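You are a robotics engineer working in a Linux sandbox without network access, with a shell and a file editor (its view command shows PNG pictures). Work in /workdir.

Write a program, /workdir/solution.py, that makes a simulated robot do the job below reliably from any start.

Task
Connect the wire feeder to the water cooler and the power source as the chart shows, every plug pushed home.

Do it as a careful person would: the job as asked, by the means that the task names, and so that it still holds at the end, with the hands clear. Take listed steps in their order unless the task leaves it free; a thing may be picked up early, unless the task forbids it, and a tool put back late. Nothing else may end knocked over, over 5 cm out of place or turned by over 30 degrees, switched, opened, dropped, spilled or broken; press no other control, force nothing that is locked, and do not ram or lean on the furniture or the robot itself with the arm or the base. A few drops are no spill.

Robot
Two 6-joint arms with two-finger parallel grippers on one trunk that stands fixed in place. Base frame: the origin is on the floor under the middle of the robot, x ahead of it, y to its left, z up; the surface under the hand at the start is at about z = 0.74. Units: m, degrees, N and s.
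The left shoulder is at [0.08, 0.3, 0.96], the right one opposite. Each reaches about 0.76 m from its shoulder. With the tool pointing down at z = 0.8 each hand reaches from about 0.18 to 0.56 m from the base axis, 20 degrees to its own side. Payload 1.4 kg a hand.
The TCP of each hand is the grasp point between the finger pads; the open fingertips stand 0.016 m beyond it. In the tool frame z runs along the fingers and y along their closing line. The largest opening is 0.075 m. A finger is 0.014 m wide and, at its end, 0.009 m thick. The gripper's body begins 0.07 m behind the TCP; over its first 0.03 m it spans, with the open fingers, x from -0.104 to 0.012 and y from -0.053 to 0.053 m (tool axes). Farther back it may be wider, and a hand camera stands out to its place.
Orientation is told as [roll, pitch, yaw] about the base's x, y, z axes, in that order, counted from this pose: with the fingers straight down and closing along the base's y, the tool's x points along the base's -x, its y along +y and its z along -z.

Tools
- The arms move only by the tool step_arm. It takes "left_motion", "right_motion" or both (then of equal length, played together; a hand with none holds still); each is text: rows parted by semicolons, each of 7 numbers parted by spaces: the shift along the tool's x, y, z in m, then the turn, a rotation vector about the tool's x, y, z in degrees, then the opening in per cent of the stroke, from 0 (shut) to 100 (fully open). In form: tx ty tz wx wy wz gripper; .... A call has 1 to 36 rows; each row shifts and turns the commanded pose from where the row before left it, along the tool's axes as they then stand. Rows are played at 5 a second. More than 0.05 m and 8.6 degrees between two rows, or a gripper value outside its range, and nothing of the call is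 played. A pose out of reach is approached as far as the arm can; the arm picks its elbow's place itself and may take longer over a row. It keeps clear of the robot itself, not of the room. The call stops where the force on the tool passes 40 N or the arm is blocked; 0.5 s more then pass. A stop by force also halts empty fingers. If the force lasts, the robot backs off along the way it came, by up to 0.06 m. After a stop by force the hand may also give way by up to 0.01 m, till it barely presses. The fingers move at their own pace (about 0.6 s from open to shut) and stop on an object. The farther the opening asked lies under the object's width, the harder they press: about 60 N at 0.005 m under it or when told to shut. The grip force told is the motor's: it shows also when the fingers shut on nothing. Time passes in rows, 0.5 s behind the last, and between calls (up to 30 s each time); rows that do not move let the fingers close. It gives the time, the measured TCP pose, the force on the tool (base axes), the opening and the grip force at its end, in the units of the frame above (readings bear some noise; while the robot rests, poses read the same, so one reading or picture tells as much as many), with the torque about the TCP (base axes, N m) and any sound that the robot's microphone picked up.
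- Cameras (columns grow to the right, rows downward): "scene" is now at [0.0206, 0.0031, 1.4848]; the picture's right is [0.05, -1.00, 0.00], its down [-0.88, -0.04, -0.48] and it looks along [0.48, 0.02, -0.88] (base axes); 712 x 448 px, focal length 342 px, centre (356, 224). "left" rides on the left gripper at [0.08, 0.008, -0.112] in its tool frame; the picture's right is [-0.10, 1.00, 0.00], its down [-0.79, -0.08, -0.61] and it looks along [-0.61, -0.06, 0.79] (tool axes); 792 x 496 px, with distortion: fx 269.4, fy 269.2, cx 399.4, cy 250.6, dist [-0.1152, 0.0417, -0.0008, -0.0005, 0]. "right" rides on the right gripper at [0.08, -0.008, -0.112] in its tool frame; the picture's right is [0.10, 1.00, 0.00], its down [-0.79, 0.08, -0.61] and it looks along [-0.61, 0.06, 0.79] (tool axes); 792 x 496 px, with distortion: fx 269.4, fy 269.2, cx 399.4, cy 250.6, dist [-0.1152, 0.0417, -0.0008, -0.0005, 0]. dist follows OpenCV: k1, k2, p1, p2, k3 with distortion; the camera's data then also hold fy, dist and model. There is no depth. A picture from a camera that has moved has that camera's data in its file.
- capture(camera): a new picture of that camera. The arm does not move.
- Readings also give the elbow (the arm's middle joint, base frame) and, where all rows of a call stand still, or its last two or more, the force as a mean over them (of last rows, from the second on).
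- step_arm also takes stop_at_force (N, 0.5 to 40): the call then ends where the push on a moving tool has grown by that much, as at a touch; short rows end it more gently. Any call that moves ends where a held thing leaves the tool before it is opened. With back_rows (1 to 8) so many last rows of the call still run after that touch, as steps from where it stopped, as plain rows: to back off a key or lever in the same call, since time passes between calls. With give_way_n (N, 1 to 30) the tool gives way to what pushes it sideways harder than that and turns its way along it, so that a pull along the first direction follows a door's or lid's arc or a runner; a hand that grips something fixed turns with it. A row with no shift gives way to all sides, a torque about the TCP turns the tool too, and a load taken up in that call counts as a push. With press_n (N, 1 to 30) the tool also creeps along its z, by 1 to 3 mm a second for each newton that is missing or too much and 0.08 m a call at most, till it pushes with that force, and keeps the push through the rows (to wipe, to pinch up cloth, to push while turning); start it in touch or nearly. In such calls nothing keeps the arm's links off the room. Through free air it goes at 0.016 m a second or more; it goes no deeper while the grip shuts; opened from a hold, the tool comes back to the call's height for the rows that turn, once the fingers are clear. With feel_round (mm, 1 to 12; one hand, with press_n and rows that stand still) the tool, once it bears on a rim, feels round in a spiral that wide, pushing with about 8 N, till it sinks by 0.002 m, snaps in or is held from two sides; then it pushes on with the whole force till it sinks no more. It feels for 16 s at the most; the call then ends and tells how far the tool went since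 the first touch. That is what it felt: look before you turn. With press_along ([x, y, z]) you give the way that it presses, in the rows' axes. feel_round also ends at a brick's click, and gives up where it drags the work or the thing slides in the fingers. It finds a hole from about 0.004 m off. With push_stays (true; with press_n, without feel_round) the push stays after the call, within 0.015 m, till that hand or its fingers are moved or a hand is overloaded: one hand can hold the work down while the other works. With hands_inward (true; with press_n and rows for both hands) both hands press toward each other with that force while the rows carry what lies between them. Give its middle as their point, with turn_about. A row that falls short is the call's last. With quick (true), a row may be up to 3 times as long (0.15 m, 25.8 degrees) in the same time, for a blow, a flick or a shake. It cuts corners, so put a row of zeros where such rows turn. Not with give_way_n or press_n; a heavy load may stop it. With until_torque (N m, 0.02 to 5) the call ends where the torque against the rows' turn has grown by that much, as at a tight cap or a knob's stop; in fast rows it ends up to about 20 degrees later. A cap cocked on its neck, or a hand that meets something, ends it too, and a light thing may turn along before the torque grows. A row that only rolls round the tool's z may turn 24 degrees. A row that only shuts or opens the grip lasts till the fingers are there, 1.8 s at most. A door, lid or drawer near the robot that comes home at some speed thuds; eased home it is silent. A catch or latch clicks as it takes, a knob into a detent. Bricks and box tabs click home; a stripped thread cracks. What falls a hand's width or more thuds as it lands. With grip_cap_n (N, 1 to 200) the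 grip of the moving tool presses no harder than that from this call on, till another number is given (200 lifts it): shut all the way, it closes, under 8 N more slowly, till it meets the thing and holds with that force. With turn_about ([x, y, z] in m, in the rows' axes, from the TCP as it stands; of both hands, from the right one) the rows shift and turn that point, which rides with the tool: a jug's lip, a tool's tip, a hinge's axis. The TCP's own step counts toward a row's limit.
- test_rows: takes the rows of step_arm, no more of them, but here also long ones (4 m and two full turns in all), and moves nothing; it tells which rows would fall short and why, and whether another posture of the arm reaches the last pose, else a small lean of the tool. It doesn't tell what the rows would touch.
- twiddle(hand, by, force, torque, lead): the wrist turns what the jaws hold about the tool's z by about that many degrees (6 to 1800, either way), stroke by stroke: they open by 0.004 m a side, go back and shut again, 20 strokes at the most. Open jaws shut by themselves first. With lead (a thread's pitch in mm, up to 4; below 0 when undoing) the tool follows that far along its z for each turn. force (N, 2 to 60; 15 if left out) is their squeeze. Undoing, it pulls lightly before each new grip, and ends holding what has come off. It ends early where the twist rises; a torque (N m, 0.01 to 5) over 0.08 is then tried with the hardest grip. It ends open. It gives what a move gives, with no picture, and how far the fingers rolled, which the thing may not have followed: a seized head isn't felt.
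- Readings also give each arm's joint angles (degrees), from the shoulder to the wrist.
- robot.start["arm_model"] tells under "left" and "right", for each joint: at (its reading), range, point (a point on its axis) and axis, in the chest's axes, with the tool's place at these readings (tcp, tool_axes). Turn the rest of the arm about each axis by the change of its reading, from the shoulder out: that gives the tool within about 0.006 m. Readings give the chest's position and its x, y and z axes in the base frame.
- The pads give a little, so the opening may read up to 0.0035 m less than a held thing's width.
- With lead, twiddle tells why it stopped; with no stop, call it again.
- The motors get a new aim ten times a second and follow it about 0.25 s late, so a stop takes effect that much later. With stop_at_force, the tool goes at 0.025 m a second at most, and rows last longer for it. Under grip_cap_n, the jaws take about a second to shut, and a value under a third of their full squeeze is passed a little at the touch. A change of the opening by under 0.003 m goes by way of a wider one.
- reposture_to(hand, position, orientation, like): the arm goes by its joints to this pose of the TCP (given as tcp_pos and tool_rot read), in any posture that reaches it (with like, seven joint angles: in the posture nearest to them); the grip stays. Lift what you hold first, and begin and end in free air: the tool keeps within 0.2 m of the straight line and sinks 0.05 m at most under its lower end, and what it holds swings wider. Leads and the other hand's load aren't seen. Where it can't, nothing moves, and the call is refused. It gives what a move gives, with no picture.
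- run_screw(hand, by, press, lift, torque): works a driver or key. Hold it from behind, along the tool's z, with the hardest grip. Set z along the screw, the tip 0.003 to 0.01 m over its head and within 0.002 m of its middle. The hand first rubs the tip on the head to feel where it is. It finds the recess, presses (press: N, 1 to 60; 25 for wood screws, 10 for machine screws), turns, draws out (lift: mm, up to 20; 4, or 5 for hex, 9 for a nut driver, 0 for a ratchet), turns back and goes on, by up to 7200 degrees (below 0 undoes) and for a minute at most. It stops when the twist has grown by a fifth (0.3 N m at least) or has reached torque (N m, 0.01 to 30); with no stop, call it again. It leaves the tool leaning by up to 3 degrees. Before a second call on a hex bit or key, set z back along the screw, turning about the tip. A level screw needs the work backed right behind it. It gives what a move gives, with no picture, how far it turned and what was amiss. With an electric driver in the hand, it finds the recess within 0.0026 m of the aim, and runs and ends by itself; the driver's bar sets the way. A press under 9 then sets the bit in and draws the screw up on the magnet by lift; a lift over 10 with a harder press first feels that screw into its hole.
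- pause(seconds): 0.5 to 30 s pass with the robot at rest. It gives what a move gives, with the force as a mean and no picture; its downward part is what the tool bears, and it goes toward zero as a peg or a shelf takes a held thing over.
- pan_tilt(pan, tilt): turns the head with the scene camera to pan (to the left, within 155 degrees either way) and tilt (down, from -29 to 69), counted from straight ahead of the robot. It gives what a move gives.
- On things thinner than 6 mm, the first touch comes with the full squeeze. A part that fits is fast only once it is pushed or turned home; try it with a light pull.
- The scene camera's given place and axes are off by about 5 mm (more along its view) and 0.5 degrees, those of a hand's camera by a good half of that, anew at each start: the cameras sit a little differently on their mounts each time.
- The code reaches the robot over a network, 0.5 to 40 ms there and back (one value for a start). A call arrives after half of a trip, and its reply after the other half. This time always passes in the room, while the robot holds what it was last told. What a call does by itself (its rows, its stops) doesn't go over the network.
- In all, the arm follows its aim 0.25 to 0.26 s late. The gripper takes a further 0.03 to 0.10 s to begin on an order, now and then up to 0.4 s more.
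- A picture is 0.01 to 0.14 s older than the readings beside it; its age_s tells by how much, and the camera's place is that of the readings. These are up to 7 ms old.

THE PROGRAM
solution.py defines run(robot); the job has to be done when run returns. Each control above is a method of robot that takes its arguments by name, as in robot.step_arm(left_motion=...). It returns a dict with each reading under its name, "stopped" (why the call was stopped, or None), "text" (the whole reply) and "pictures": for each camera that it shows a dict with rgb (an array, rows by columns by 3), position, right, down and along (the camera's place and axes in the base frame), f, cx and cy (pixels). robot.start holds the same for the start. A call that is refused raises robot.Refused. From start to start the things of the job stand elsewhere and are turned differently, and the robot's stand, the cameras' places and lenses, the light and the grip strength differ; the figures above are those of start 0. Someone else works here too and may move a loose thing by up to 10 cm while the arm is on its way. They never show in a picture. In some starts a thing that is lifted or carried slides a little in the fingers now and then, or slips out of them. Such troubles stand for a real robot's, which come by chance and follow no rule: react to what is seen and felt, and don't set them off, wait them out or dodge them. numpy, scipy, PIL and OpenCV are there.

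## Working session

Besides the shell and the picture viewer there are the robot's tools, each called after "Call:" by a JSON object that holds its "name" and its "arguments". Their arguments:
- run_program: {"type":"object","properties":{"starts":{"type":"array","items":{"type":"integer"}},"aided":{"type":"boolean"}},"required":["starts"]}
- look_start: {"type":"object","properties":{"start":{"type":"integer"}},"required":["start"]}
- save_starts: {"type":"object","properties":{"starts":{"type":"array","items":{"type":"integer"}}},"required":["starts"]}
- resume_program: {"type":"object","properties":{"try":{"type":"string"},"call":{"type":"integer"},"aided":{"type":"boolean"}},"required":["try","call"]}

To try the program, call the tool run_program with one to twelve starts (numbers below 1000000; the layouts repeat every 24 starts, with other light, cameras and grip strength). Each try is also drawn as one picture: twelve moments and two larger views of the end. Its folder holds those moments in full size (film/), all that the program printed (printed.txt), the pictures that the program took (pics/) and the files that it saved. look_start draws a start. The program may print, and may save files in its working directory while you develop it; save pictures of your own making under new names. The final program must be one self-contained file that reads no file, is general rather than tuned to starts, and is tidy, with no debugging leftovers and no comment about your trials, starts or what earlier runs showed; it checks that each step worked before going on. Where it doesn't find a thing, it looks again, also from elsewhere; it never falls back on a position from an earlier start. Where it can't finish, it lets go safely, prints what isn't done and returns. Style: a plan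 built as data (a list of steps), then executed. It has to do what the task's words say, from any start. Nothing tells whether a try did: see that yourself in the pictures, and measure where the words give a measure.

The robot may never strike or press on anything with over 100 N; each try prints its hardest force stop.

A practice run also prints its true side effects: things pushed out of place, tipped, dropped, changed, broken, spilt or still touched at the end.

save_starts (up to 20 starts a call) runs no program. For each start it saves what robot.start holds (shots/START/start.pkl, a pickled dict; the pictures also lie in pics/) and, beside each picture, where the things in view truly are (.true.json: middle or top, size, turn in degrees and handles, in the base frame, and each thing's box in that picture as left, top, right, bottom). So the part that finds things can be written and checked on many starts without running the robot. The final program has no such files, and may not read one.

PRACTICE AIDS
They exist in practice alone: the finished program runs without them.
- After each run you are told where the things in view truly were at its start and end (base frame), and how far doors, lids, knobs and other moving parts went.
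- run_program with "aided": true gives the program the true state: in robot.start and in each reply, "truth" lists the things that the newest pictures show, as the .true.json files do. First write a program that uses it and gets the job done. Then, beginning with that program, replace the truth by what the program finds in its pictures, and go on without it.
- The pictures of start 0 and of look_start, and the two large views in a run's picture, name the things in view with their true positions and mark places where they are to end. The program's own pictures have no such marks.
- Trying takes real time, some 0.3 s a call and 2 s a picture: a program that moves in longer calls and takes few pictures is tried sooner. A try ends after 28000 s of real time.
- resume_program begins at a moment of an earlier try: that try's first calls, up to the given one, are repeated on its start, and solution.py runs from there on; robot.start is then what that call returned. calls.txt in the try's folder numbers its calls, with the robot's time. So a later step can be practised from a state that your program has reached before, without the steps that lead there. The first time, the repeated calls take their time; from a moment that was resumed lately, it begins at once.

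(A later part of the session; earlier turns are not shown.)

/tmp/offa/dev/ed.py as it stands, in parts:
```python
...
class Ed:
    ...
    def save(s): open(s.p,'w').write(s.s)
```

Call:
{"name": "run_program", "arguments": {"starts": [144,145,146,147,148,149,150,151,152,153,154,155], "aided": false}}

```text
start 144: the program ran to its end; ended at 1322 s after 696 calls; force stops 1, the hardest at 40 N; side effects: none; picture: runs/047_start144/film.png
truly, at the start (base frame, m): blue hose middle [0.382, 0.149, 0.746]; blue plug middle [0.384, 0.397, 0.749], turned 178.0 degrees; blue plug middle [0.381, -0.099, 0.749], turned 176.0 degrees; red hose middle [0.323, 0.195, 0.746]; red plug middle [0.347, 0.441, 0.749], turned 172.0 degrees; red plug middle [0.299, -0.052, 0.749], turned 173.0 degrees; green hose middle [0.328, -0.118, 0.746]; green plug middle [0.336, 0.13, 0.749], turned 177.0 degrees; green plug middle [0.32, -0.367, 0.749], turned 174.0 degrees; grey lead middle [0.246, -0.133, 0.746]; grey plug middle [0.244, 0.118, 0.752], turned -179.0 degrees; grey plug middle [0.252, -0.384, 0.752], turned 1.0 degrees; black lead middle [0.176, 0.014, 0.748]; black plug middle [0.179, 0.275, 0.753], turned -1.0 degrees; black plug middle [0.174, -0.247, 0.753], turned 180.0 degrees; water cooler middle [0.56, 0.3, 0.861], turned -90.0 degrees
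truly, at the end (base frame, m): blue hose middle [0.331, 0.233, 0.789]; blue plug middle [0.425, 0.34, 0.794], turned 91.0 degrees; blue plug middle [0.484, 0.157, 0.795], turned -88.0 degrees; red hose middle [0.331, 0.164, 0.822]; red plug middle [0.426, 0.26, 0.794], turned 91.0 degrees; red plug middle [0.485, 0.102, 0.855], turned -86.0 degrees; green hose middle [0.35, -0.047, 0.785]; green plug middle [0.488, 0.048, 0.794], turned 92.0 degrees; green plug middle [0.461, -0.166, 0.795], turned -104.0 degrees; grey lead middle [0.335, -0.099, 0.846]; grey plug middle [0.483, -0.007, 0.855], turned -89.0 degrees; grey plug middle [0.439, -0.224, 0.855], turned 75.0 degrees; black lead middle [0.319, -0.151, 0.78]; black plug middle [0.483, -0.062, 0.794], turned 90.0 degrees; black plug middle [0.42, -0.284, 0.794], turned 75.0 degrees; water cooler middle [0.56, 0.3, 0.861], turned -90.0 degrees
Setback: the black lead is not in view and in reach
Setback: the plug keeps swinging
Setback: a move was stopped in row 1 (right hand): the force on the tool passed its limit at 40 N (the readings are from after the stop); the commanded pose is now the measured one
Setback: the fingers did not close on it alone
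Setback: the plug does not hang still
Setback: the fingers did not close on it alone
Setback: a move was stopped in row 1 (left hand): the held thing left the tool; the commanded pose is now the measured one
The red lead has slipped, and the left hand gives it up.
Setback: the hanging plug is out of reach
Setback: the plug keeps swinging

start 145: the program ran to its end; ended at 1109 s after 610 calls; force stops 0; side effects: none; picture: runs/047_start145/film.png
truly, at the start (base frame, m): blue hose middle [0.431, 0.104, 0.746]; blue plug middle [0.42, 0.352, 0.749], turned -179.0 degrees; blue plug middle [0.441, -0.144, 0.749], turned 178.0 degrees; red hose middle [0.346, 0.027, 0.746]; red plug middle [0.358, 0.274, 0.749], turned 175.0 degrees; red plug middle [0.334, -0.221, 0.749], turned 176.0 degrees; green hose middle [0.359, -0.133, 0.746]; green plug middle [0.366, 0.115, 0.749], turned 8.0 degrees; green plug middle [0.351, -0.382, 0.749], turned 178.0 degrees; grey lead middle [0.301, -0.054, 0.746]; grey plug middle [0.305, 0.197, 0.752], turned 180.0 degrees; grey plug middle [0.301, -0.305, 0.752], turned 0.0 degrees; black lead middle [0.235, 0.0, 0.748]; black plug middle [0.241, 0.26, 0.753], turned -2.0 degrees; black plug middle [0.229, -0.261, 0.753], turned 179.0 degrees; water cooler middle [0.61, 0.25, 0.861], turned -90.0 degrees
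truly, at the end (base frame, m): blue hose middle [0.358, 0.187, 0.784]; blue plug middle [0.476, 0.29, 0.794], turned 89.0 degrees; blue plug middle [0.491, 0.096, 0.795], turned -89.0 degrees; red hose middle [0.357, 0.117, 0.818]; red plug middle [0.476, 0.21, 0.794], turned 91.0 degrees; red plug middle [0.492, 0.041, 0.855], turned -88.0 degrees; green hose middle [0.36, -0.123, 0.786]; green plug middle [0.493, -0.014, 0.794], turned 93.0 degrees; green plug middle [0.476, -0.23, 0.795], turned -89.0 degrees; grey lead middle [0.354, -0.181, 0.843]; grey plug middle [0.488, -0.069, 0.854], turned 93.0 degrees; grey plug middle [0.471, -0.292, 0.856], turned -90.0 degrees; black lead middle [0.344, -0.238, 0.784]; black plug middle [0.487, -0.124, 0.794], turned 92.0 degrees; black plug middle [0.469, -0.354, 0.794], turned 78.0 degrees; water cooler middle [0.61, 0.25, 0.861], turned -90.0 degrees
Setback: the plug does not hang where it should
Setback: the plug does not hang still

start 146: the program ran to its end; ended at 989 s after 558 calls; force stops 0; side effects: none; picture: runs/047_start146/film.png
truly, at the start (base frame, m): blue hose middle [0.465, 0.042, 0.746]; blue plug middle [0.466, 0.29, 0.749], turned 2.0 degrees; blue plug middle [0.449, -0.205, 0.749], turned 176.0 degrees; red hose middle [0.342, 0.0, 0.746]; red plug middle [0.368, 0.247, 0.749], turned 169.0 degrees; red plug middle [0.316, -0.247, 0.749], turned 172.0 degrees; green hose middle [0.359, -0.273, 0.746]; green plug middle [0.361, -0.025, 0.749], turned 174.0 degrees; green plug middle [0.357, -0.522, 0.749], turned 178.0 degrees; grey lead middle [0.296, -0.244, 0.746]; grey plug middle [0.3, 0.007, 0.752], turned 180.0 degrees; grey plug middle [0.295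, -0.495, 0.752], turned 0.0 degrees; black lead middle [0.258, -0.119, 0.748]; black plug middle [0.278, 0.142, 0.753], turned -5.0 degrees; black plug middle [0.238, -0.379, 0.753], turned 176.0 degrees; water cooler middle [0.602, 0.133, 0.861], turned -89.0 degrees
truly, at the end (base frame, m): blue hose middle [0.341, 0.079, 0.779]; blue plug middle [0.467, 0.17, 0.794], turned 89.0 degrees; blue plug middle [0.467, -0.005, 0.795], turned 89.0 degrees; red hose middle [0.34, 0.011, 0.815]; red plug middle [0.468, 0.091, 0.795], turned 91.0 degrees; red plug middle [0.467, -0.06, 0.855], turned -89.0 degrees; green hose middle [0.347, -0.227, 0.794]; green plug middle [0.466, -0.114, 0.795], turned -91.0 degrees; green plug middle [0.476, -0.339, 0.794], turned 82.0 degrees; grey lead middle [0.336, -0.28, 0.847]; grey plug middle [0.46, -0.169, 0.855], turned 89.0 degrees; grey plug middle [0.463, -0.4, 0.856], turned 111.0 degrees; black lead middle [0.321, -0.336, 0.783]; black plug middle [0.457, -0.224, 0.794], turned 89.0 degrees; black plug middle [0.453, -0.461, 0.794], turned 81.0 degrees

start 147: the program ran to its end; ended at 3252 s after 1193 calls; force stops 1, the hardest at 85 N; side effects: none; picture: runs/047_start147/film.png
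truly, at the start (base frame, m): blue hose middle [0.388, 0.061, 0.748]; blue plug middle [0.316, 0.299, 0.75], turned -160.0 degrees; blue plug middle [0.45, -0.179, 0.749], turned 11.0 degrees; red hose middle [0.325, -0.009, 0.748]; red plug middle [0.422, 0.218, 0.749], turned 154.0 degrees; red plug middle [0.258, -0.248, 0.749], turned -13.0 degrees; green hose middle [0.342, 0.223, 0.752]; green plug middle [0.294, 0.467, 0.749], turned -167.0 degrees; green plug middle [0.398, -0.019, 0.749], turned 15.0 degrees; grey lead middle [0.323, -0.006, 0.746]; grey plug middle [0.297, 0.244, 0.752], turned -173.0 degrees; grey plug middle [0.343, -0.256, 0.752], turned 4.0 degrees; black lead middle [0.235, -0.14, 0.748]; black plug middle [0.232, 0.121, 0.753], turned -179.0 degrees; black plug middle [0.238, -0.401, 0.753], turned 1.0 degrees; water cooler middle [0.61, 0.25, 0.861], turned -90.0 degrees
truly, at the end (base frame, m): blue hose middle [0.338, 0.196, 0.782]; blue plug middle [0.475, 0.29, 0.794], turned 114.0 degrees; blue plug middle [0.45, 0.097, 0.794], turned 91.0 degrees; red hose middle [0.338, 0.126, 0.814]; red plug middle [0.476, 0.211, 0.795], turned -91.0 degrees; red plug middle [0.452, 0.042, 0.854], turned 90.0 degrees; green hose middle [0.368, -0.118, 0.791]; green plug middle [0.454, -0.012, 0.794], turned 94.0 degrees; green plug middle [0.528, -0.214, 0.795], turned -106.0 degrees; grey lead middle [0.29, 0.24, 0.753]; grey plug middle [0.356, 0.476, 0.753], turned 176.0 degrees; grey plug middle [0.303, -0.005, 0.752], turned 14.0 degrees; black lead middle [0.272, 0.233, 0.748]; black plug middle [0.273, 0.494, 0.753], turned -1.0 degrees; black plug middle [0.279, -0.028, 0.753], turned -177.0 degrees; water cooler middle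 [0.61, 0.25, 0.861], turned -90.0 degrees
ack: the plug does not hang where it should
Setback: the plug does not hang where it should
Setback: the plug does not hang where it should
Setback: the plug does not hang where it should
Setback: the plug does not hang where it should
Setback: the plug does not hang where it should
Setback: the plug does not hang where it should
Setback: there is no clear way
Setback: the plug does not hang where it should
Setback: there is no clear way
Setback: there is no clear way
Setback: there is no clear way
Setback: there is no clear way
Setback: there is no clear way
Setback: there is no clear way
Setback: there is no clear way
Setback: it is not where it was seen
Setback: the plug does not hang where it should
Setback: the plug does not hang where it should
Setback: the plug does not hang where it should
Setback: the plug does not hang where it should
Setback: the plug does not hang where it should
Setback: the plug does not hang where it should
Setback: the plug does not hang where it should
Setback: the plug does not hang where it should
Setback: the plug does not hang where it should
Setback: a move was stopped in row 1 (left hand): the force on the tool passed its limit at 85 N (the readings are from after the stop); the commanded pose is now the measured one
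Setback: the plug does not hang where it should
Setback: the plug does not hang where it should
Setback: the plug does not hang where it should
Setback: the plug does not hang where it should
Setback: the fingers did not close on it alone
Setback: the plug does not hang where it should
Setback: the plug does not hang where it should
Setback: the plug does not hang where it should
Setback: the plug does not hang where it should
Setback: the plug does not hang where it should
Setback: the plug does not hang where it should
Setback: the plug does not hang where it should
Setback: the plug does not hang where it should
Setback: the plug does not hang where it should
Setback: the plug does not hang where it should
Setback: the plug does not hang where it should
Setback: the plug does not hang where it should
Setback: the plug does not hang where it should
Setback: the plug does not hang where it should
Setback: the plug does not hang where it should
Setback: the plug does not hang where it should
Not done: the grey lead is not in CTRL of the feeder.
Not done: the grey lead is not in CTRL of the power.
Not done: the black lead is not in PLUS of the feeder.
Not done: the black lead is not in PLUS of the power.

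start 148: the program ran to its end; ended at 4705 s after 2004 calls; force stops 2, the hardest at 40 N; side effects: none; picture: runs/047_start148/film.png
truly, at the start (base frame, m): blue hose middle [0.468, 0.068, 0.75]; blue plug middle [0.424, 0.312, 0.749], turned 7.0 degrees; blue plug middle [0.517, -0.175, 0.749], turned -163.0 degrees; red hose middle [0.386, -0.005, 0.746]; red plug middle [0.367, 0.242, 0.749], turned 0.0 degrees; red plug middle [0.439, -0.246, 0.749], turned -161.0 degrees; green hose middle [0.474, -0.195, 0.746]; green plug middle [0.503, 0.052, 0.749], turned 173.0 degrees; green plug middle [0.458, -0.443, 0.749], turned -2.0 degrees; grey lead middle [0.361, -0.237, 0.746]; grey plug middle [0.343, 0.013, 0.752], turned -176.0 degrees; grey plug middle [0.384, -0.488, 0.752], turned 5.0 degrees; black lead middle [0.288, -0.149, 0.748]; black plug middle [0.301, 0.112, 0.753], turned -3.0 degrees; black plug middle [0.275, -0.41, 0.753], turned 177.0 degrees; water cooler middle [0.66, 0.2, 0.861], turned -90.0 degrees
truly, at the end (base frame, m): blue hose middle [0.401, 0.137, 0.775]; blue plug middle [0.525, 0.24, 0.794], turned -89.0 degrees; blue plug middle [0.523, 0.035, 0.794], turned 102.0 degrees; red hose middle [0.399, 0.063, 0.813]; red plug middle [0.526, 0.16, 0.794], turned 93.0 degrees; red plug middle [0.523, -0.02, 0.854], turned -86.0 degrees; green hose middle [0.407, -0.179, 0.774]; green plug middle [0.525, -0.074, 0.795], turned -90.0 degrees; green plug middle [0.534, -0.29, 0.794], turned 77.0 degrees; grey lead middle [0.359, -0.298, 0.754]; grey plug middle [0.44, -0.062, 0.752], turned 158.0 degrees; grey plug middle [0.319, -0.544, 0.752], turned -5.0 degrees; black lead middle [0.342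, -0.29, 0.748]; black plug middle [0.288, -0.035, 0.753], turned 12.0 degrees; black plug middle [0.383, -0.548, 0.753], turned -172.0 degrees
ack: the plug does not hang still
Setback: a move was stopped in row 3 (left hand): the force on the tool passed its limit at 40 N (the readings are from after the stop); the commanded pose is now the measured one
Setback: a move was stopped in row 4 (left hand): the force on the tool passed its limit at 40 N (the readings are from after the stop); the commanded pose is now the measured one
Setback: the plug does not hang still
Setback: the plug does not hang where it should
Setback: the plug does not hang where it should
Setback: the hanging plug is out of reach
Setback: the plug does not hang still
Setback: the plug does not hang still
Setback: the fingers did not close on it alone
Setback: the fingers did not close on it alone
Setback: the plug does not hang still
Setback: the plug does not hang where it should
Setback: the plug does not hang where it should
Setback: the plug does not hang where it should
Setback: the plug does not hang where it should
Setback: the plug does not hang where it should
Setback: the plug does not hang where it should
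Setback: the plug does not hang where it should
Setback: the plug does not hang where it should
Setback: the plug does not hang where it should
Setback: the plug does not hang where it should
Setback: the plug does not hang where it should
Setback: the plug does not hang where it should
Setback: the plug does not hang where it should
Setback: the plug does not hang where it should
Setback: the plug does not hang where it should
Setback: the plug does not hang where it should
Setback: the fingers did not close on it alone
Setback: the fingers did not close on it alone
Setback: the fingers did not close on it alone
Setback: the fingers did not close on it alone
Setback: the fingers did not close on it alone
Setback: the fingers did not close on it alone
Setback: the fingers did not close on it alone
Setback: the fingers did not close on it alone
Setback: the plug keeps swinging
Setback: the fingers did not close on it alone
Setback: the fingers did not close on it alone
Setback: the fingers did not close on it alone
Setback: the fingers did not close on it alone
Setback: the fingers did not close on it alone
Setback: the fingers did not close on it alone
Setback: the fingers did not close on it alone
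Not done: the grey lead is not in CTRL of the feeder.
Not done: the grey lead is not in CTRL of the power.
Not done: the black lead is not in PLUS of the feeder.
Not done: the black lead is not in PLUS of the power.

start 149: the program ran to its end; ended at 1007 s after 570 calls; force stops 0; side effects: none; picture: runs/047_start149/film.png
truly, at the start (base frame, m): blue hose middle [0.42, 0.037, 0.748]; blue plug middle [0.403, 0.284, 0.749], turned 4.0 degrees; blue plug middle [0.428, -0.211, 0.749], turned -179.0 degrees; red hose middle [0.317, 0.017, 0.746]; red plug middle [0.308, 0.265, 0.749], turned 177.0 degrees; red plug middle [0.325, -0.231, 0.749], turned -180.0 degrees; green hose middle [0.411, -0.127, 0.746]; green plug middle [0.462, 0.116, 0.749], turned 165.0 degrees; green plug middle [0.38, -0.373, 0.749], turned 176.0 degrees; grey lead middle [0.308, -0.217, 0.746]; grey plug middle [0.293, 0.034, 0.752], turned -176.0 degrees; grey plug middle [0.326, -0.467, 0.752], turned 4.0 degrees; black lead middle [0.248, -0.134, 0.748]; black plug middle [0.248, 0.127, 0.753], turned 0.0 degrees; black plug middle [0.248, -0.395, 0.753], turned -180.0 degrees; water cooler middle [0.607, 0.188, 0.861], turned -91.0 degrees
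truly, at the end (base frame, m): blue hose middle [0.348, 0.133, 0.782]; blue plug middle [0.471, 0.229, 0.794], turned 89.0 degrees; blue plug middle [0.475, 0.044, 0.795], turned -87.0 degrees; red hose middle [0.347, 0.063, 0.817]; red plug middle [0.472, 0.149, 0.795], turned 90.0 degrees; red plug middle [0.476, -0.011, 0.855], turned -88.0 degrees; green hose middle [0.363, -0.162, 0.79]; green plug middle [0.476, -0.065, 0.795], turned -91.0 degrees; green plug middle [0.502, -0.266, 0.794], turned 59.0 degrees; grey lead middle [0.349, -0.213, 0.836]; grey plug middle [0.471, -0.12, 0.855], turned -91.0 degrees; grey plug middle [0.48, -0.324, 0.854], turned 73.0 degrees; black lead middle [0.328, -0.265, 0.782]; black plug middle [0.468, -0.175, 0.794], turned 88.0 degrees; black plug middle [0.46, -0.384, 0.795], turned 75.0 degrees; water cooler middle [0.607, 0.188, 0.861], turned -91.0 degrees
Setback: the plug keeps swinging

start 150: the program ran to its end; ended at 1017 s after 593 calls; force stops 0; side effects: none; picture: runs/047_start150/film.png
truly, at the start (base frame, m): blue hose middle [0.468, 0.241, 0.746]; blue plug middle [0.459, 0.489, 0.749], turned 4.0 degrees; blue plug middle [0.478, -0.007, 0.749], turned -178.0 degrees; red hose middle [0.313, 0.155, 0.746]; red plug middle [0.271, 0.399, 0.749], turned -171.0 degrees; red plug middle [0.359, -0.089, 0.749], turned 10.0 degrees; green hose middle [0.421, -0.09, 0.746]; green plug middle [0.459, 0.156, 0.749], turned 168.0 degrees; green plug middle [0.382, -0.336, 0.749], turned -8.0 degrees; grey lead middle [0.365, -0.044, 0.754]; grey plug middle [0.5, 0.162, 0.753], turned 145.0 degrees; grey plug middle [0.293, -0.28, 0.752], turned -9.0 degrees; black lead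 middle [0.244, -0.006, 0.748]; black plug middle [0.24, 0.255, 0.753], turned 0.0 degrees; black plug middle [0.248, -0.267, 0.753], turned -179.0 degrees; water cooler middle [0.594, 0.341, 0.861], turned -89.0 degrees
truly, at the end (base frame, m): blue hose middle [0.361, 0.268, 0.78]; blue plug middle [0.458, 0.378, 0.794], turned -88.0 degrees; blue plug middle [0.51, 0.187, 0.795], turned 95.0 degrees; red hose middle [0.362, 0.199, 0.822]; red plug middle [0.459, 0.298, 0.794], turned 92.0 degrees; red plug middle [0.513, 0.133, 0.855], turned -87.0 degrees; green hose middle [0.371, -0.014, 0.801]; green plug middle [0.516, 0.078, 0.795], turned 87.0 degrees; green plug middle [0.477, -0.121, 0.795], turned 86.0 degrees; grey lead middle [0.362, -0.072, 0.848]; grey plug middle [0.513, 0.023, 0.855], turned -88.0 degrees; grey plug middle [0.466, -0.182, 0.855], turned 85.0 degrees; black lead middle [0.351, -0.128, 0.785]; black plug middle [0.513, -0.032, 0.794], turned 94.0 degrees; black plug middle [0.459, -0.243, 0.794], turned 85.0 degrees; water cooler middle [0.594, 0.341, 0.861], turned -89.0 degrees

start 151: the program ran to its end; ended at 1136 s after 630 calls; force stops 1, the hardest at 40 N; side effects: none; picture: runs/047_start151/film.png
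truly, at the start (base frame, m): blue hose middle [0.455, 0.242, 0.746]; blue plug middle [0.426, 0.488, 0.749], turned 180.0 degrees; blue plug middle [0.484, -0.005, 0.749], turned -175.0 degrees; red hose middle [0.392, 0.086, 0.746]; red plug middle [0.379, 0.333, 0.749], turned 177.0 degrees; red plug middle [0.404, -0.162, 0.749], turned -179.0 degrees; green hose middle [0.454, -0.12, 0.746]; green plug middle [0.425, 0.127, 0.749], turned -179.0 degrees; green plug middle [0.483, -0.367, 0.749], turned -175.0 degrees; grey lead middle [0.339, -0.104, 0.746]; grey plug middle [0.345, 0.147, 0.752], turned 179.0 degrees; grey plug middle [0.337, -0.355, 0.752], turned -1.0 degrees; black lead middle [0.288, -0.027, 0.748]; black plug middle [0.287, 0.235, 0.753], turned 0.0 degrees; black plug middle [0.288, -0.288, 0.753], turned -180.0 degrees; water cooler middle [0.679, 0.292, 0.861], turned -93.0 degrees
truly, at the end (base frame, m): blue hose middle [0.415, 0.25, 0.782]; blue plug middle [0.547, 0.339, 0.794], turned 87.0 degrees; blue plug middle [0.532, 0.148, 0.795], turned 75.0 degrees; red hose middle [0.41, 0.178, 0.813]; red plug middle [0.543, 0.259, 0.794], turned 93.0 degrees; red plug middle [0.529, 0.093, 0.855], turned -91.0 degrees; green hose middle [0.397, -0.07, 0.79]; green plug middle [0.527, 0.038, 0.794], turned 90.0 degrees; green plug middle [0.512, -0.184, 0.795], turned -89.0 degrees; grey lead middle [0.39, -0.132, 0.844]; grey plug middle [0.519, -0.016, 0.854], turned 89.0 degrees; grey plug middle [0.508, -0.246, 0.855], turned -89.0 degrees; black lead middle [0.381, -0.189, 0.783]; black plug middle [0.515, -0.071, 0.794], turned 90.0 degrees; black plug middle [0.51, -0.308, 0.794], turned 92.0 degrees
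Setback: the plug keeps swinging
Setback: the cable lies on the hand that holds it
Setback: a move was stopped in row 1 (left hand): the held thing left the tool; the commanded pose is now the measured one
The red lead has slipped, and the left hand gives it up.
Setback: a move was stopped in row 5 (left hand): the force on the tool passed its limit at 40 N (the readings are from after the stop); the commanded pose is now the measured one

start 152: the program ran to its end; ended at 1436 s after 828 calls; force stops 0; side effects: none; picture: runs/047_start152/film.png
truly, at the start (base frame, m): blue hose middle [0.489, 0.124, 0.746]; blue plug middle [0.488, 0.372, 0.749], turned 178.0 degrees; blue plug middle [0.491, -0.124, 0.749], turned 177.0 degrees; red hose middle [0.413, 0.049, 0.746]; red plug middle [0.425, 0.297, 0.749], turned -3.0 degrees; red plug middle [0.4, -0.198, 0.749], turned 176.0 degrees; green hose middle [0.397, -0.024, 0.751]; green plug middle [0.321, 0.212, 0.749], turned 16.0 degrees; green plug middle [0.48, -0.258, 0.749], turned -158.0 degrees; grey lead middle [0.384, -0.138, 0.753]; grey plug middle [0.448, 0.106, 0.752], turned -16.0 degrees; grey plug middle [0.314, -0.379, 0.752], turned 166.0 degrees; black lead middle [0.292, 0.038, 0.748]; black plug middle [0.275, 0.299, 0.753], turned 3.0 degrees; black plug middle [0.308, -0.222, 0.753], turned -176.0 degrees; water cooler middle [0.658, 0.29, 0.861], turned -86.0 degrees
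truly, at the end (base frame, m): blue hose middle [0.387, 0.228, 0.779]; blue plug middle [0.52, 0.321, 0.794], turned 94.0 degrees; blue plug middle [0.505, 0.141, 0.795], turned -89.0 degrees; red hose middle [0.388, 0.159, 0.814]; red plug middle [0.526, 0.242, 0.795], turned 94.0 degrees; red plug middle [0.505, 0.086, 0.855], turned -89.0 degrees; green hose middle [0.409, -0.083, 0.793]; green plug middle [0.506, 0.031, 0.794], turned -88.0 degrees; green plug middle [0.56, -0.188, 0.795], turned 84.0 degrees; grey lead middle [0.4, -0.141, 0.835]; grey plug middle [0.5, -0.024, 0.855], turned -90.0 degrees; grey plug middle [0.547, -0.249, 0.854], turned 80.0 degrees; black lead middle [0.385, -0.198, 0.788]; black plug middle [0.499, -0.079, 0.794], turned 92.0 degrees; black plug middle [0.539, -0.311, 0.794], turned 82.0 degrees
Setback: the plug does not hang where it should
Setback: the cable lies on the hand that holds it
Setback: the plug did not find the socket
Setback: the plug has slid in the fingers
Setback: the plug did not find the socket
Setback: the plug has slid in the fingers

start 153: the program ran to its end; ended at 1049 s after 598 calls; force stops 0; side effects: none; picture: runs/047_start153/film.png
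truly, at the start (base frame, m): blue hose middle [0.403, 0.211, 0.746]; blue plug middle [0.375, 0.458, 0.749], turned -175.0 degrees; blue plug middle [0.43, -0.035, 0.749], turned -178.0 degrees; red hose middle [0.327, 0.077, 0.746]; red plug middle [0.302, 0.323, 0.749], turned -180.0 degrees; red plug middle [0.352, -0.17, 0.749], turned -176.0 degrees; green hose middle [0.371, -0.18, 0.746]; green plug middle [0.371, 0.068, 0.749], turned 174.0 degrees; green plug middle [0.37, -0.429, 0.749], turned 178.0 degrees; grey lead middle [0.3, -0.117, 0.746]; grey plug middle [0.298, 0.134, 0.752], turned -179.0 degrees; grey plug middle [0.306, -0.368, 0.752], turned 1.0 degrees; black lead middle [0.247, -0.131, 0.748]; black plug middle [0.246, 0.13, 0.753], turned 0.0 degrees; black plug middle [0.248, -0.392, 0.753], turned -180.0 degrees; water cooler middle [0.61, 0.25, 0.861], turned -90.0 degrees
truly, at the end (base frame, m): blue hose middle [0.348, 0.189, 0.78]; blue plug middle [0.476, 0.29, 0.794], turned 90.0 degrees; blue plug middle [0.469, 0.096, 0.795], turned -85.0 degrees; red hose middle [0.347, 0.119, 0.814]; red plug middle [0.475, 0.21, 0.794], turned 92.0 degrees; red plug middle [0.472, 0.041, 0.855], turned -86.0 degrees; green hose middle [0.365, -0.119, 0.792]; green plug middle [0.475, -0.014, 0.794], turned 91.0 degrees; green plug middle [0.505, -0.227, 0.795], turned 90.0 degrees; grey lead middle [0.354, -0.173, 0.836]; grey plug middle [0.473, -0.069, 0.855], turned -88.0 degrees; grey plug middle [0.484, -0.285, 0.854], turned 77.0 degrees; black lead middle [0.335, -0.226, 0.784]; black plug middle [0.473, -0.124, 0.794], turned 91.0 degrees; black plug middle [0.469, -0.346, 0.795], turned 77.0 degrees; water cooler middle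 [0.61, 0.25, 0.861], turned -90.0 degrees
Setback: the plug did not click home
Setback: the plug keeps swinging

start 154: the program ran to its end; ended at 1065 s after 597 calls; force stops 0; side effects: none; picture: runs/047_start154/film.png
truly, at the start (base frame, m): blue hose middle [0.453, -0.247, 0.748]; blue plug middle [0.506, -0.005, 0.749], turned 168.0 degrees; blue plug middle [0.407, -0.491, 0.749], turned -11.0 degrees; red hose middle [0.351, -0.001, 0.749]; red plug middle [0.389, 0.243, 0.749], turned -3.0 degrees; red plug middle [0.272, -0.234, 0.753], turned 162.0 degrees; green hose middle [0.453, -0.166, 0.746]; green plug middle [0.425, 0.08, 0.749], turned 5.0 degrees; green plug middle [0.49, -0.412, 0.749], turned -173.0 degrees; grey lead middle [0.368, -0.087, 0.746]; grey plug middle [0.341, 0.162, 0.752], turned -178.0 degrees; grey plug middle [0.394, -0.336, 0.752], turned 0.0 degrees; black lead middle [0.291, -0.192, 0.748]; black plug middle [0.293, 0.069, 0.753], turned -179.0 degrees; black plug middle [0.29, -0.453, 0.753], turned -180.0 degrees; water cooler middle [0.66, 0.2, 0.861], turned -90.0 degrees
truly, at the end (base frame, m): blue hose middle [0.392, 0.15, 0.781]; blue plug middle [0.525, 0.24, 0.795], turned -72.0 degrees; blue plug middle [0.508, 0.042, 0.795], turned -90.0 degrees; red hose middle [0.39, 0.072, 0.813]; red plug middle [0.525, 0.16, 0.794], turned 90.0 degrees; red plug middle [0.508, -0.013, 0.855], turned -90.0 degrees; green hose middle [0.402, -0.182, 0.792]; green plug middle [0.508, -0.068, 0.795], turned 87.0 degrees; green plug middle [0.544, -0.287, 0.795], turned 87.0 degrees; grey lead middle [0.394, -0.241, 0.84]; grey plug middle [0.502, -0.123, 0.854], turned 89.0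 degrees; grey plug middle [0.535, -0.348, 0.853], turned -82.0 degrees; black lead middle [0.382, -0.298, 0.784]; black plug middle [0.5, -0.179, 0.794], turned 90.0 degrees; black plug middle [0.531, -0.41, 0.795], turned 87.0 degrees
Setback: the cable lies on the hand that holds it

start 155: the program ran to its end; ended at 1086 s after 632 calls; force stops 0; side effects: none; picture: runs/047_start155/film.png
truly, at the start (base frame, m): blue hose middle [0.52, 0.126, 0.746]; blue plug middle [0.541, 0.373, 0.749], turned -4.0 degrees; blue plug middle [0.495, -0.121, 0.749], turned 174.0 degrees; red hose middle [0.429, -0.042, 0.747]; red plug middle [0.381, 0.201, 0.749], turned -169.0 degrees; red plug middle [0.486, -0.283, 0.749], turned 5.0 degrees; green hose middle [0.477, -0.118, 0.746]; green plug middle [0.506, 0.128, 0.749], turned 173.0 degrees; green plug middle [0.448, -0.365, 0.749], turned -6.0 degrees; grey lead middle [0.351, -0.172, 0.746]; grey plug middle [0.351, 0.079, 0.752], turned -180.0 degrees; grey plug middle [0.354, -0.423, 0.752], turned 0.0 degrees; black lead middle [0.289, -0.169, 0.748]; black plug middle [0.277, 0.091, 0.753], turned 2.0 degrees; black plug middle [0.3, -0.43, 0.753], turned -177.0 degrees; water cooler middle [0.66, 0.2, 0.861], turned -90.0 degrees
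truly, at the end (base frame, m): blue hose middle [0.399, 0.138, 0.782]; blue plug middle [0.525, 0.24, 0.794], turned 91.0 degrees; blue plug middle [0.522, 0.045, 0.795], turned -86.0 degrees; red hose middle [0.399, 0.068, 0.813]; red plug middle [0.524, 0.16, 0.794], turned 90.0 degrees; red plug middle [0.524, -0.01, 0.855], turned -84.0 degrees; green hose middle [0.399, -0.168, 0.787]; green plug middle [0.528, -0.065, 0.794], turned 94.0 degrees; green plug middle [0.523, -0.267, 0.795], turned -93.0 degrees; grey lead middle [0.392, -0.225, 0.842]; grey plug middle [0.524, -0.12, 0.854], turned 93.0 degrees; grey plug middle [0.515, -0.329, 0.856], turned -96.0 degrees; black lead middle [0.382, -0.28, 0.782]; black plug middle [0.526, -0.175, 0.794], turned 92.0 degrees; black plug middle [0.51, -0.391, 0.794], turned 87.0 degrees
Setback: the fingers did not close on it alone
Setback: the plug did not click home
```

```bash
cd /workdir; md5sum solution.py old/final_c.py; for s in 147 148; do echo == $s; sort runs/047_start$s/printed.txt | cut -c1-90 | uniq -c | sort -rn; done; grep -l "come out of" runs/047_*/printed.txt
python3 - <<'E'
from PIL import Image
W=Image.new('RGB',(1280,1200))
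for i,s in enumerate((147,148)): W.paste(Image.open(f'runs/047_start{s}/film.png').convert('RGB').crop((0,0,1280,600)),(0,600*i))
W.save('dev/g.png')
E
```

```text
e8d7eba1df36a14ab7077986892473b9  solution.py
e8d7eba1df36a14ab7077986892473b9  old/final_c.py
== 147
     57 Setback: the plug does not hang where it should
      8 Setback: there is no clear way
      2 Setback: the plug has slid in the fingers
      1 Setback: the fingers did not close on it alone
      1 Setback: it is not where it was seen
      1 Setback: a move was stopped in row 1 (left hand): the force on the tool passed its limit a
      1 Not done: the grey lead is not in CTRL of the power.
      1 Not done: the grey lead is not in CTRL of the feeder.
      1 Not done: the black lead is not in PLUS of the power.
      1 Not done: the black lead is not in PLUS of the feeder.
== 148
     32 Setback: the plug does not hang where it should
     20 Setback: the fingers did not close on it alone
      8 Setback: the plug does not hang still
      1 Setback: the plug keeps swinging
      1 Setback: the hanging plug is out of reach
      1 Setback: a move was stopped in row 4 (left hand): the force on the tool passed its limit a
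      1 Setback: a move was stopped in row 3 (left hand): the force on the tool passed its limit a
      1 Not done: the grey lead is not in CTRL of the power.
      1 Not done: the grey lead is not in CTRL of the feeder.
      1 Not done: the black lead is not in PLUS of the power.
      1 Not done: the black lead is not in PLUS of the feeder.
```

View /workdir/dev/g.png

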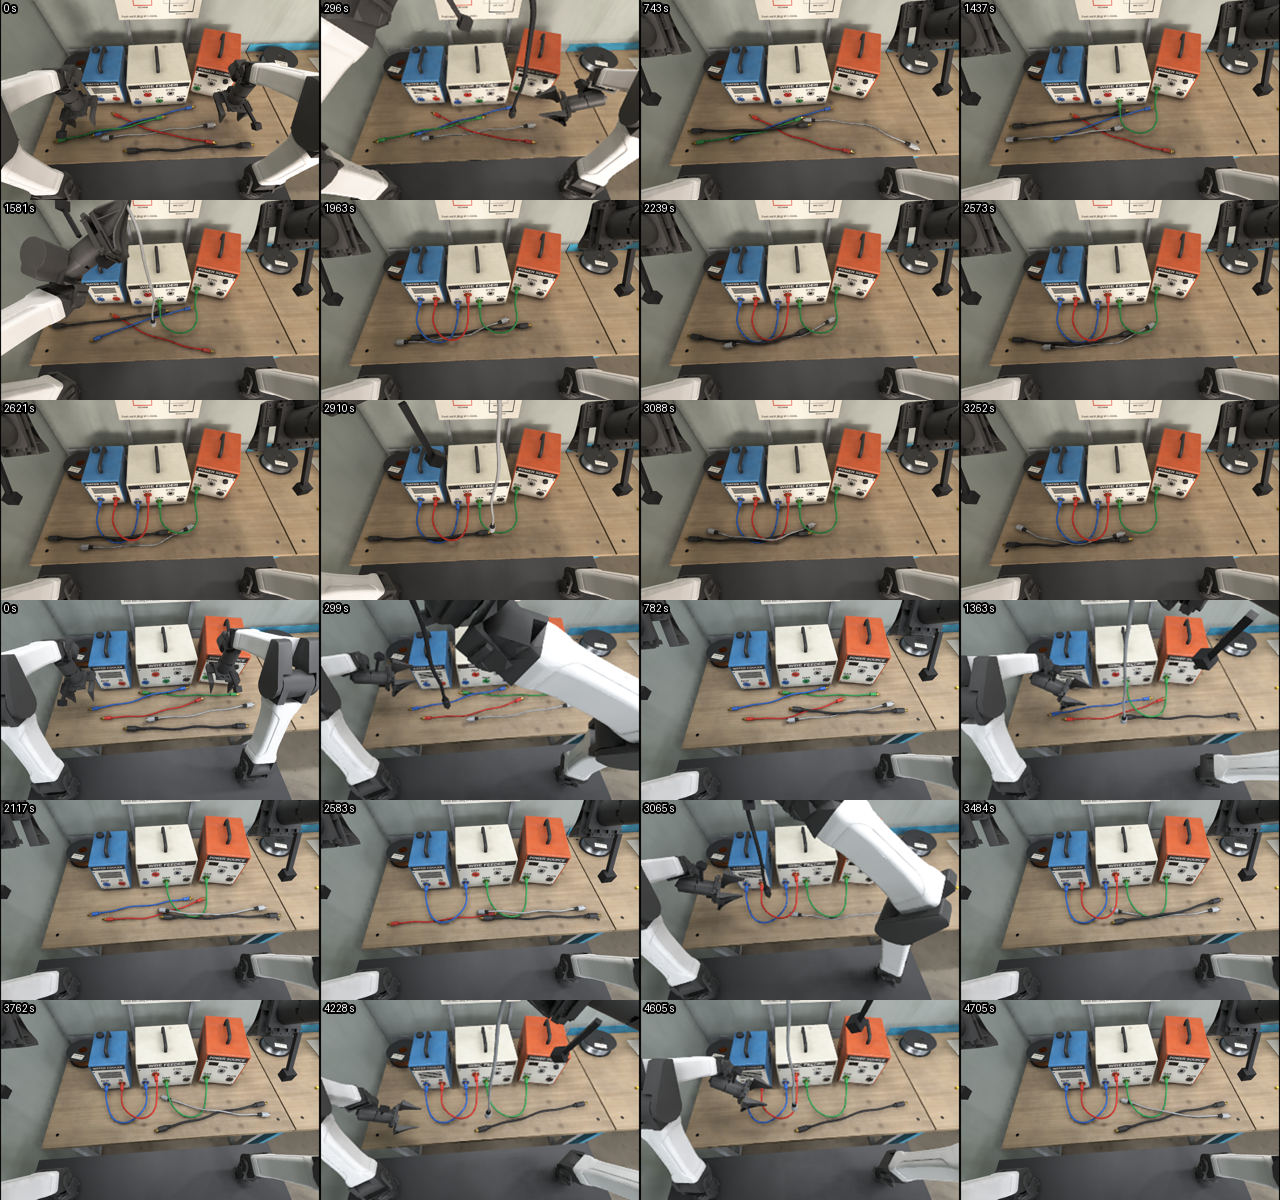

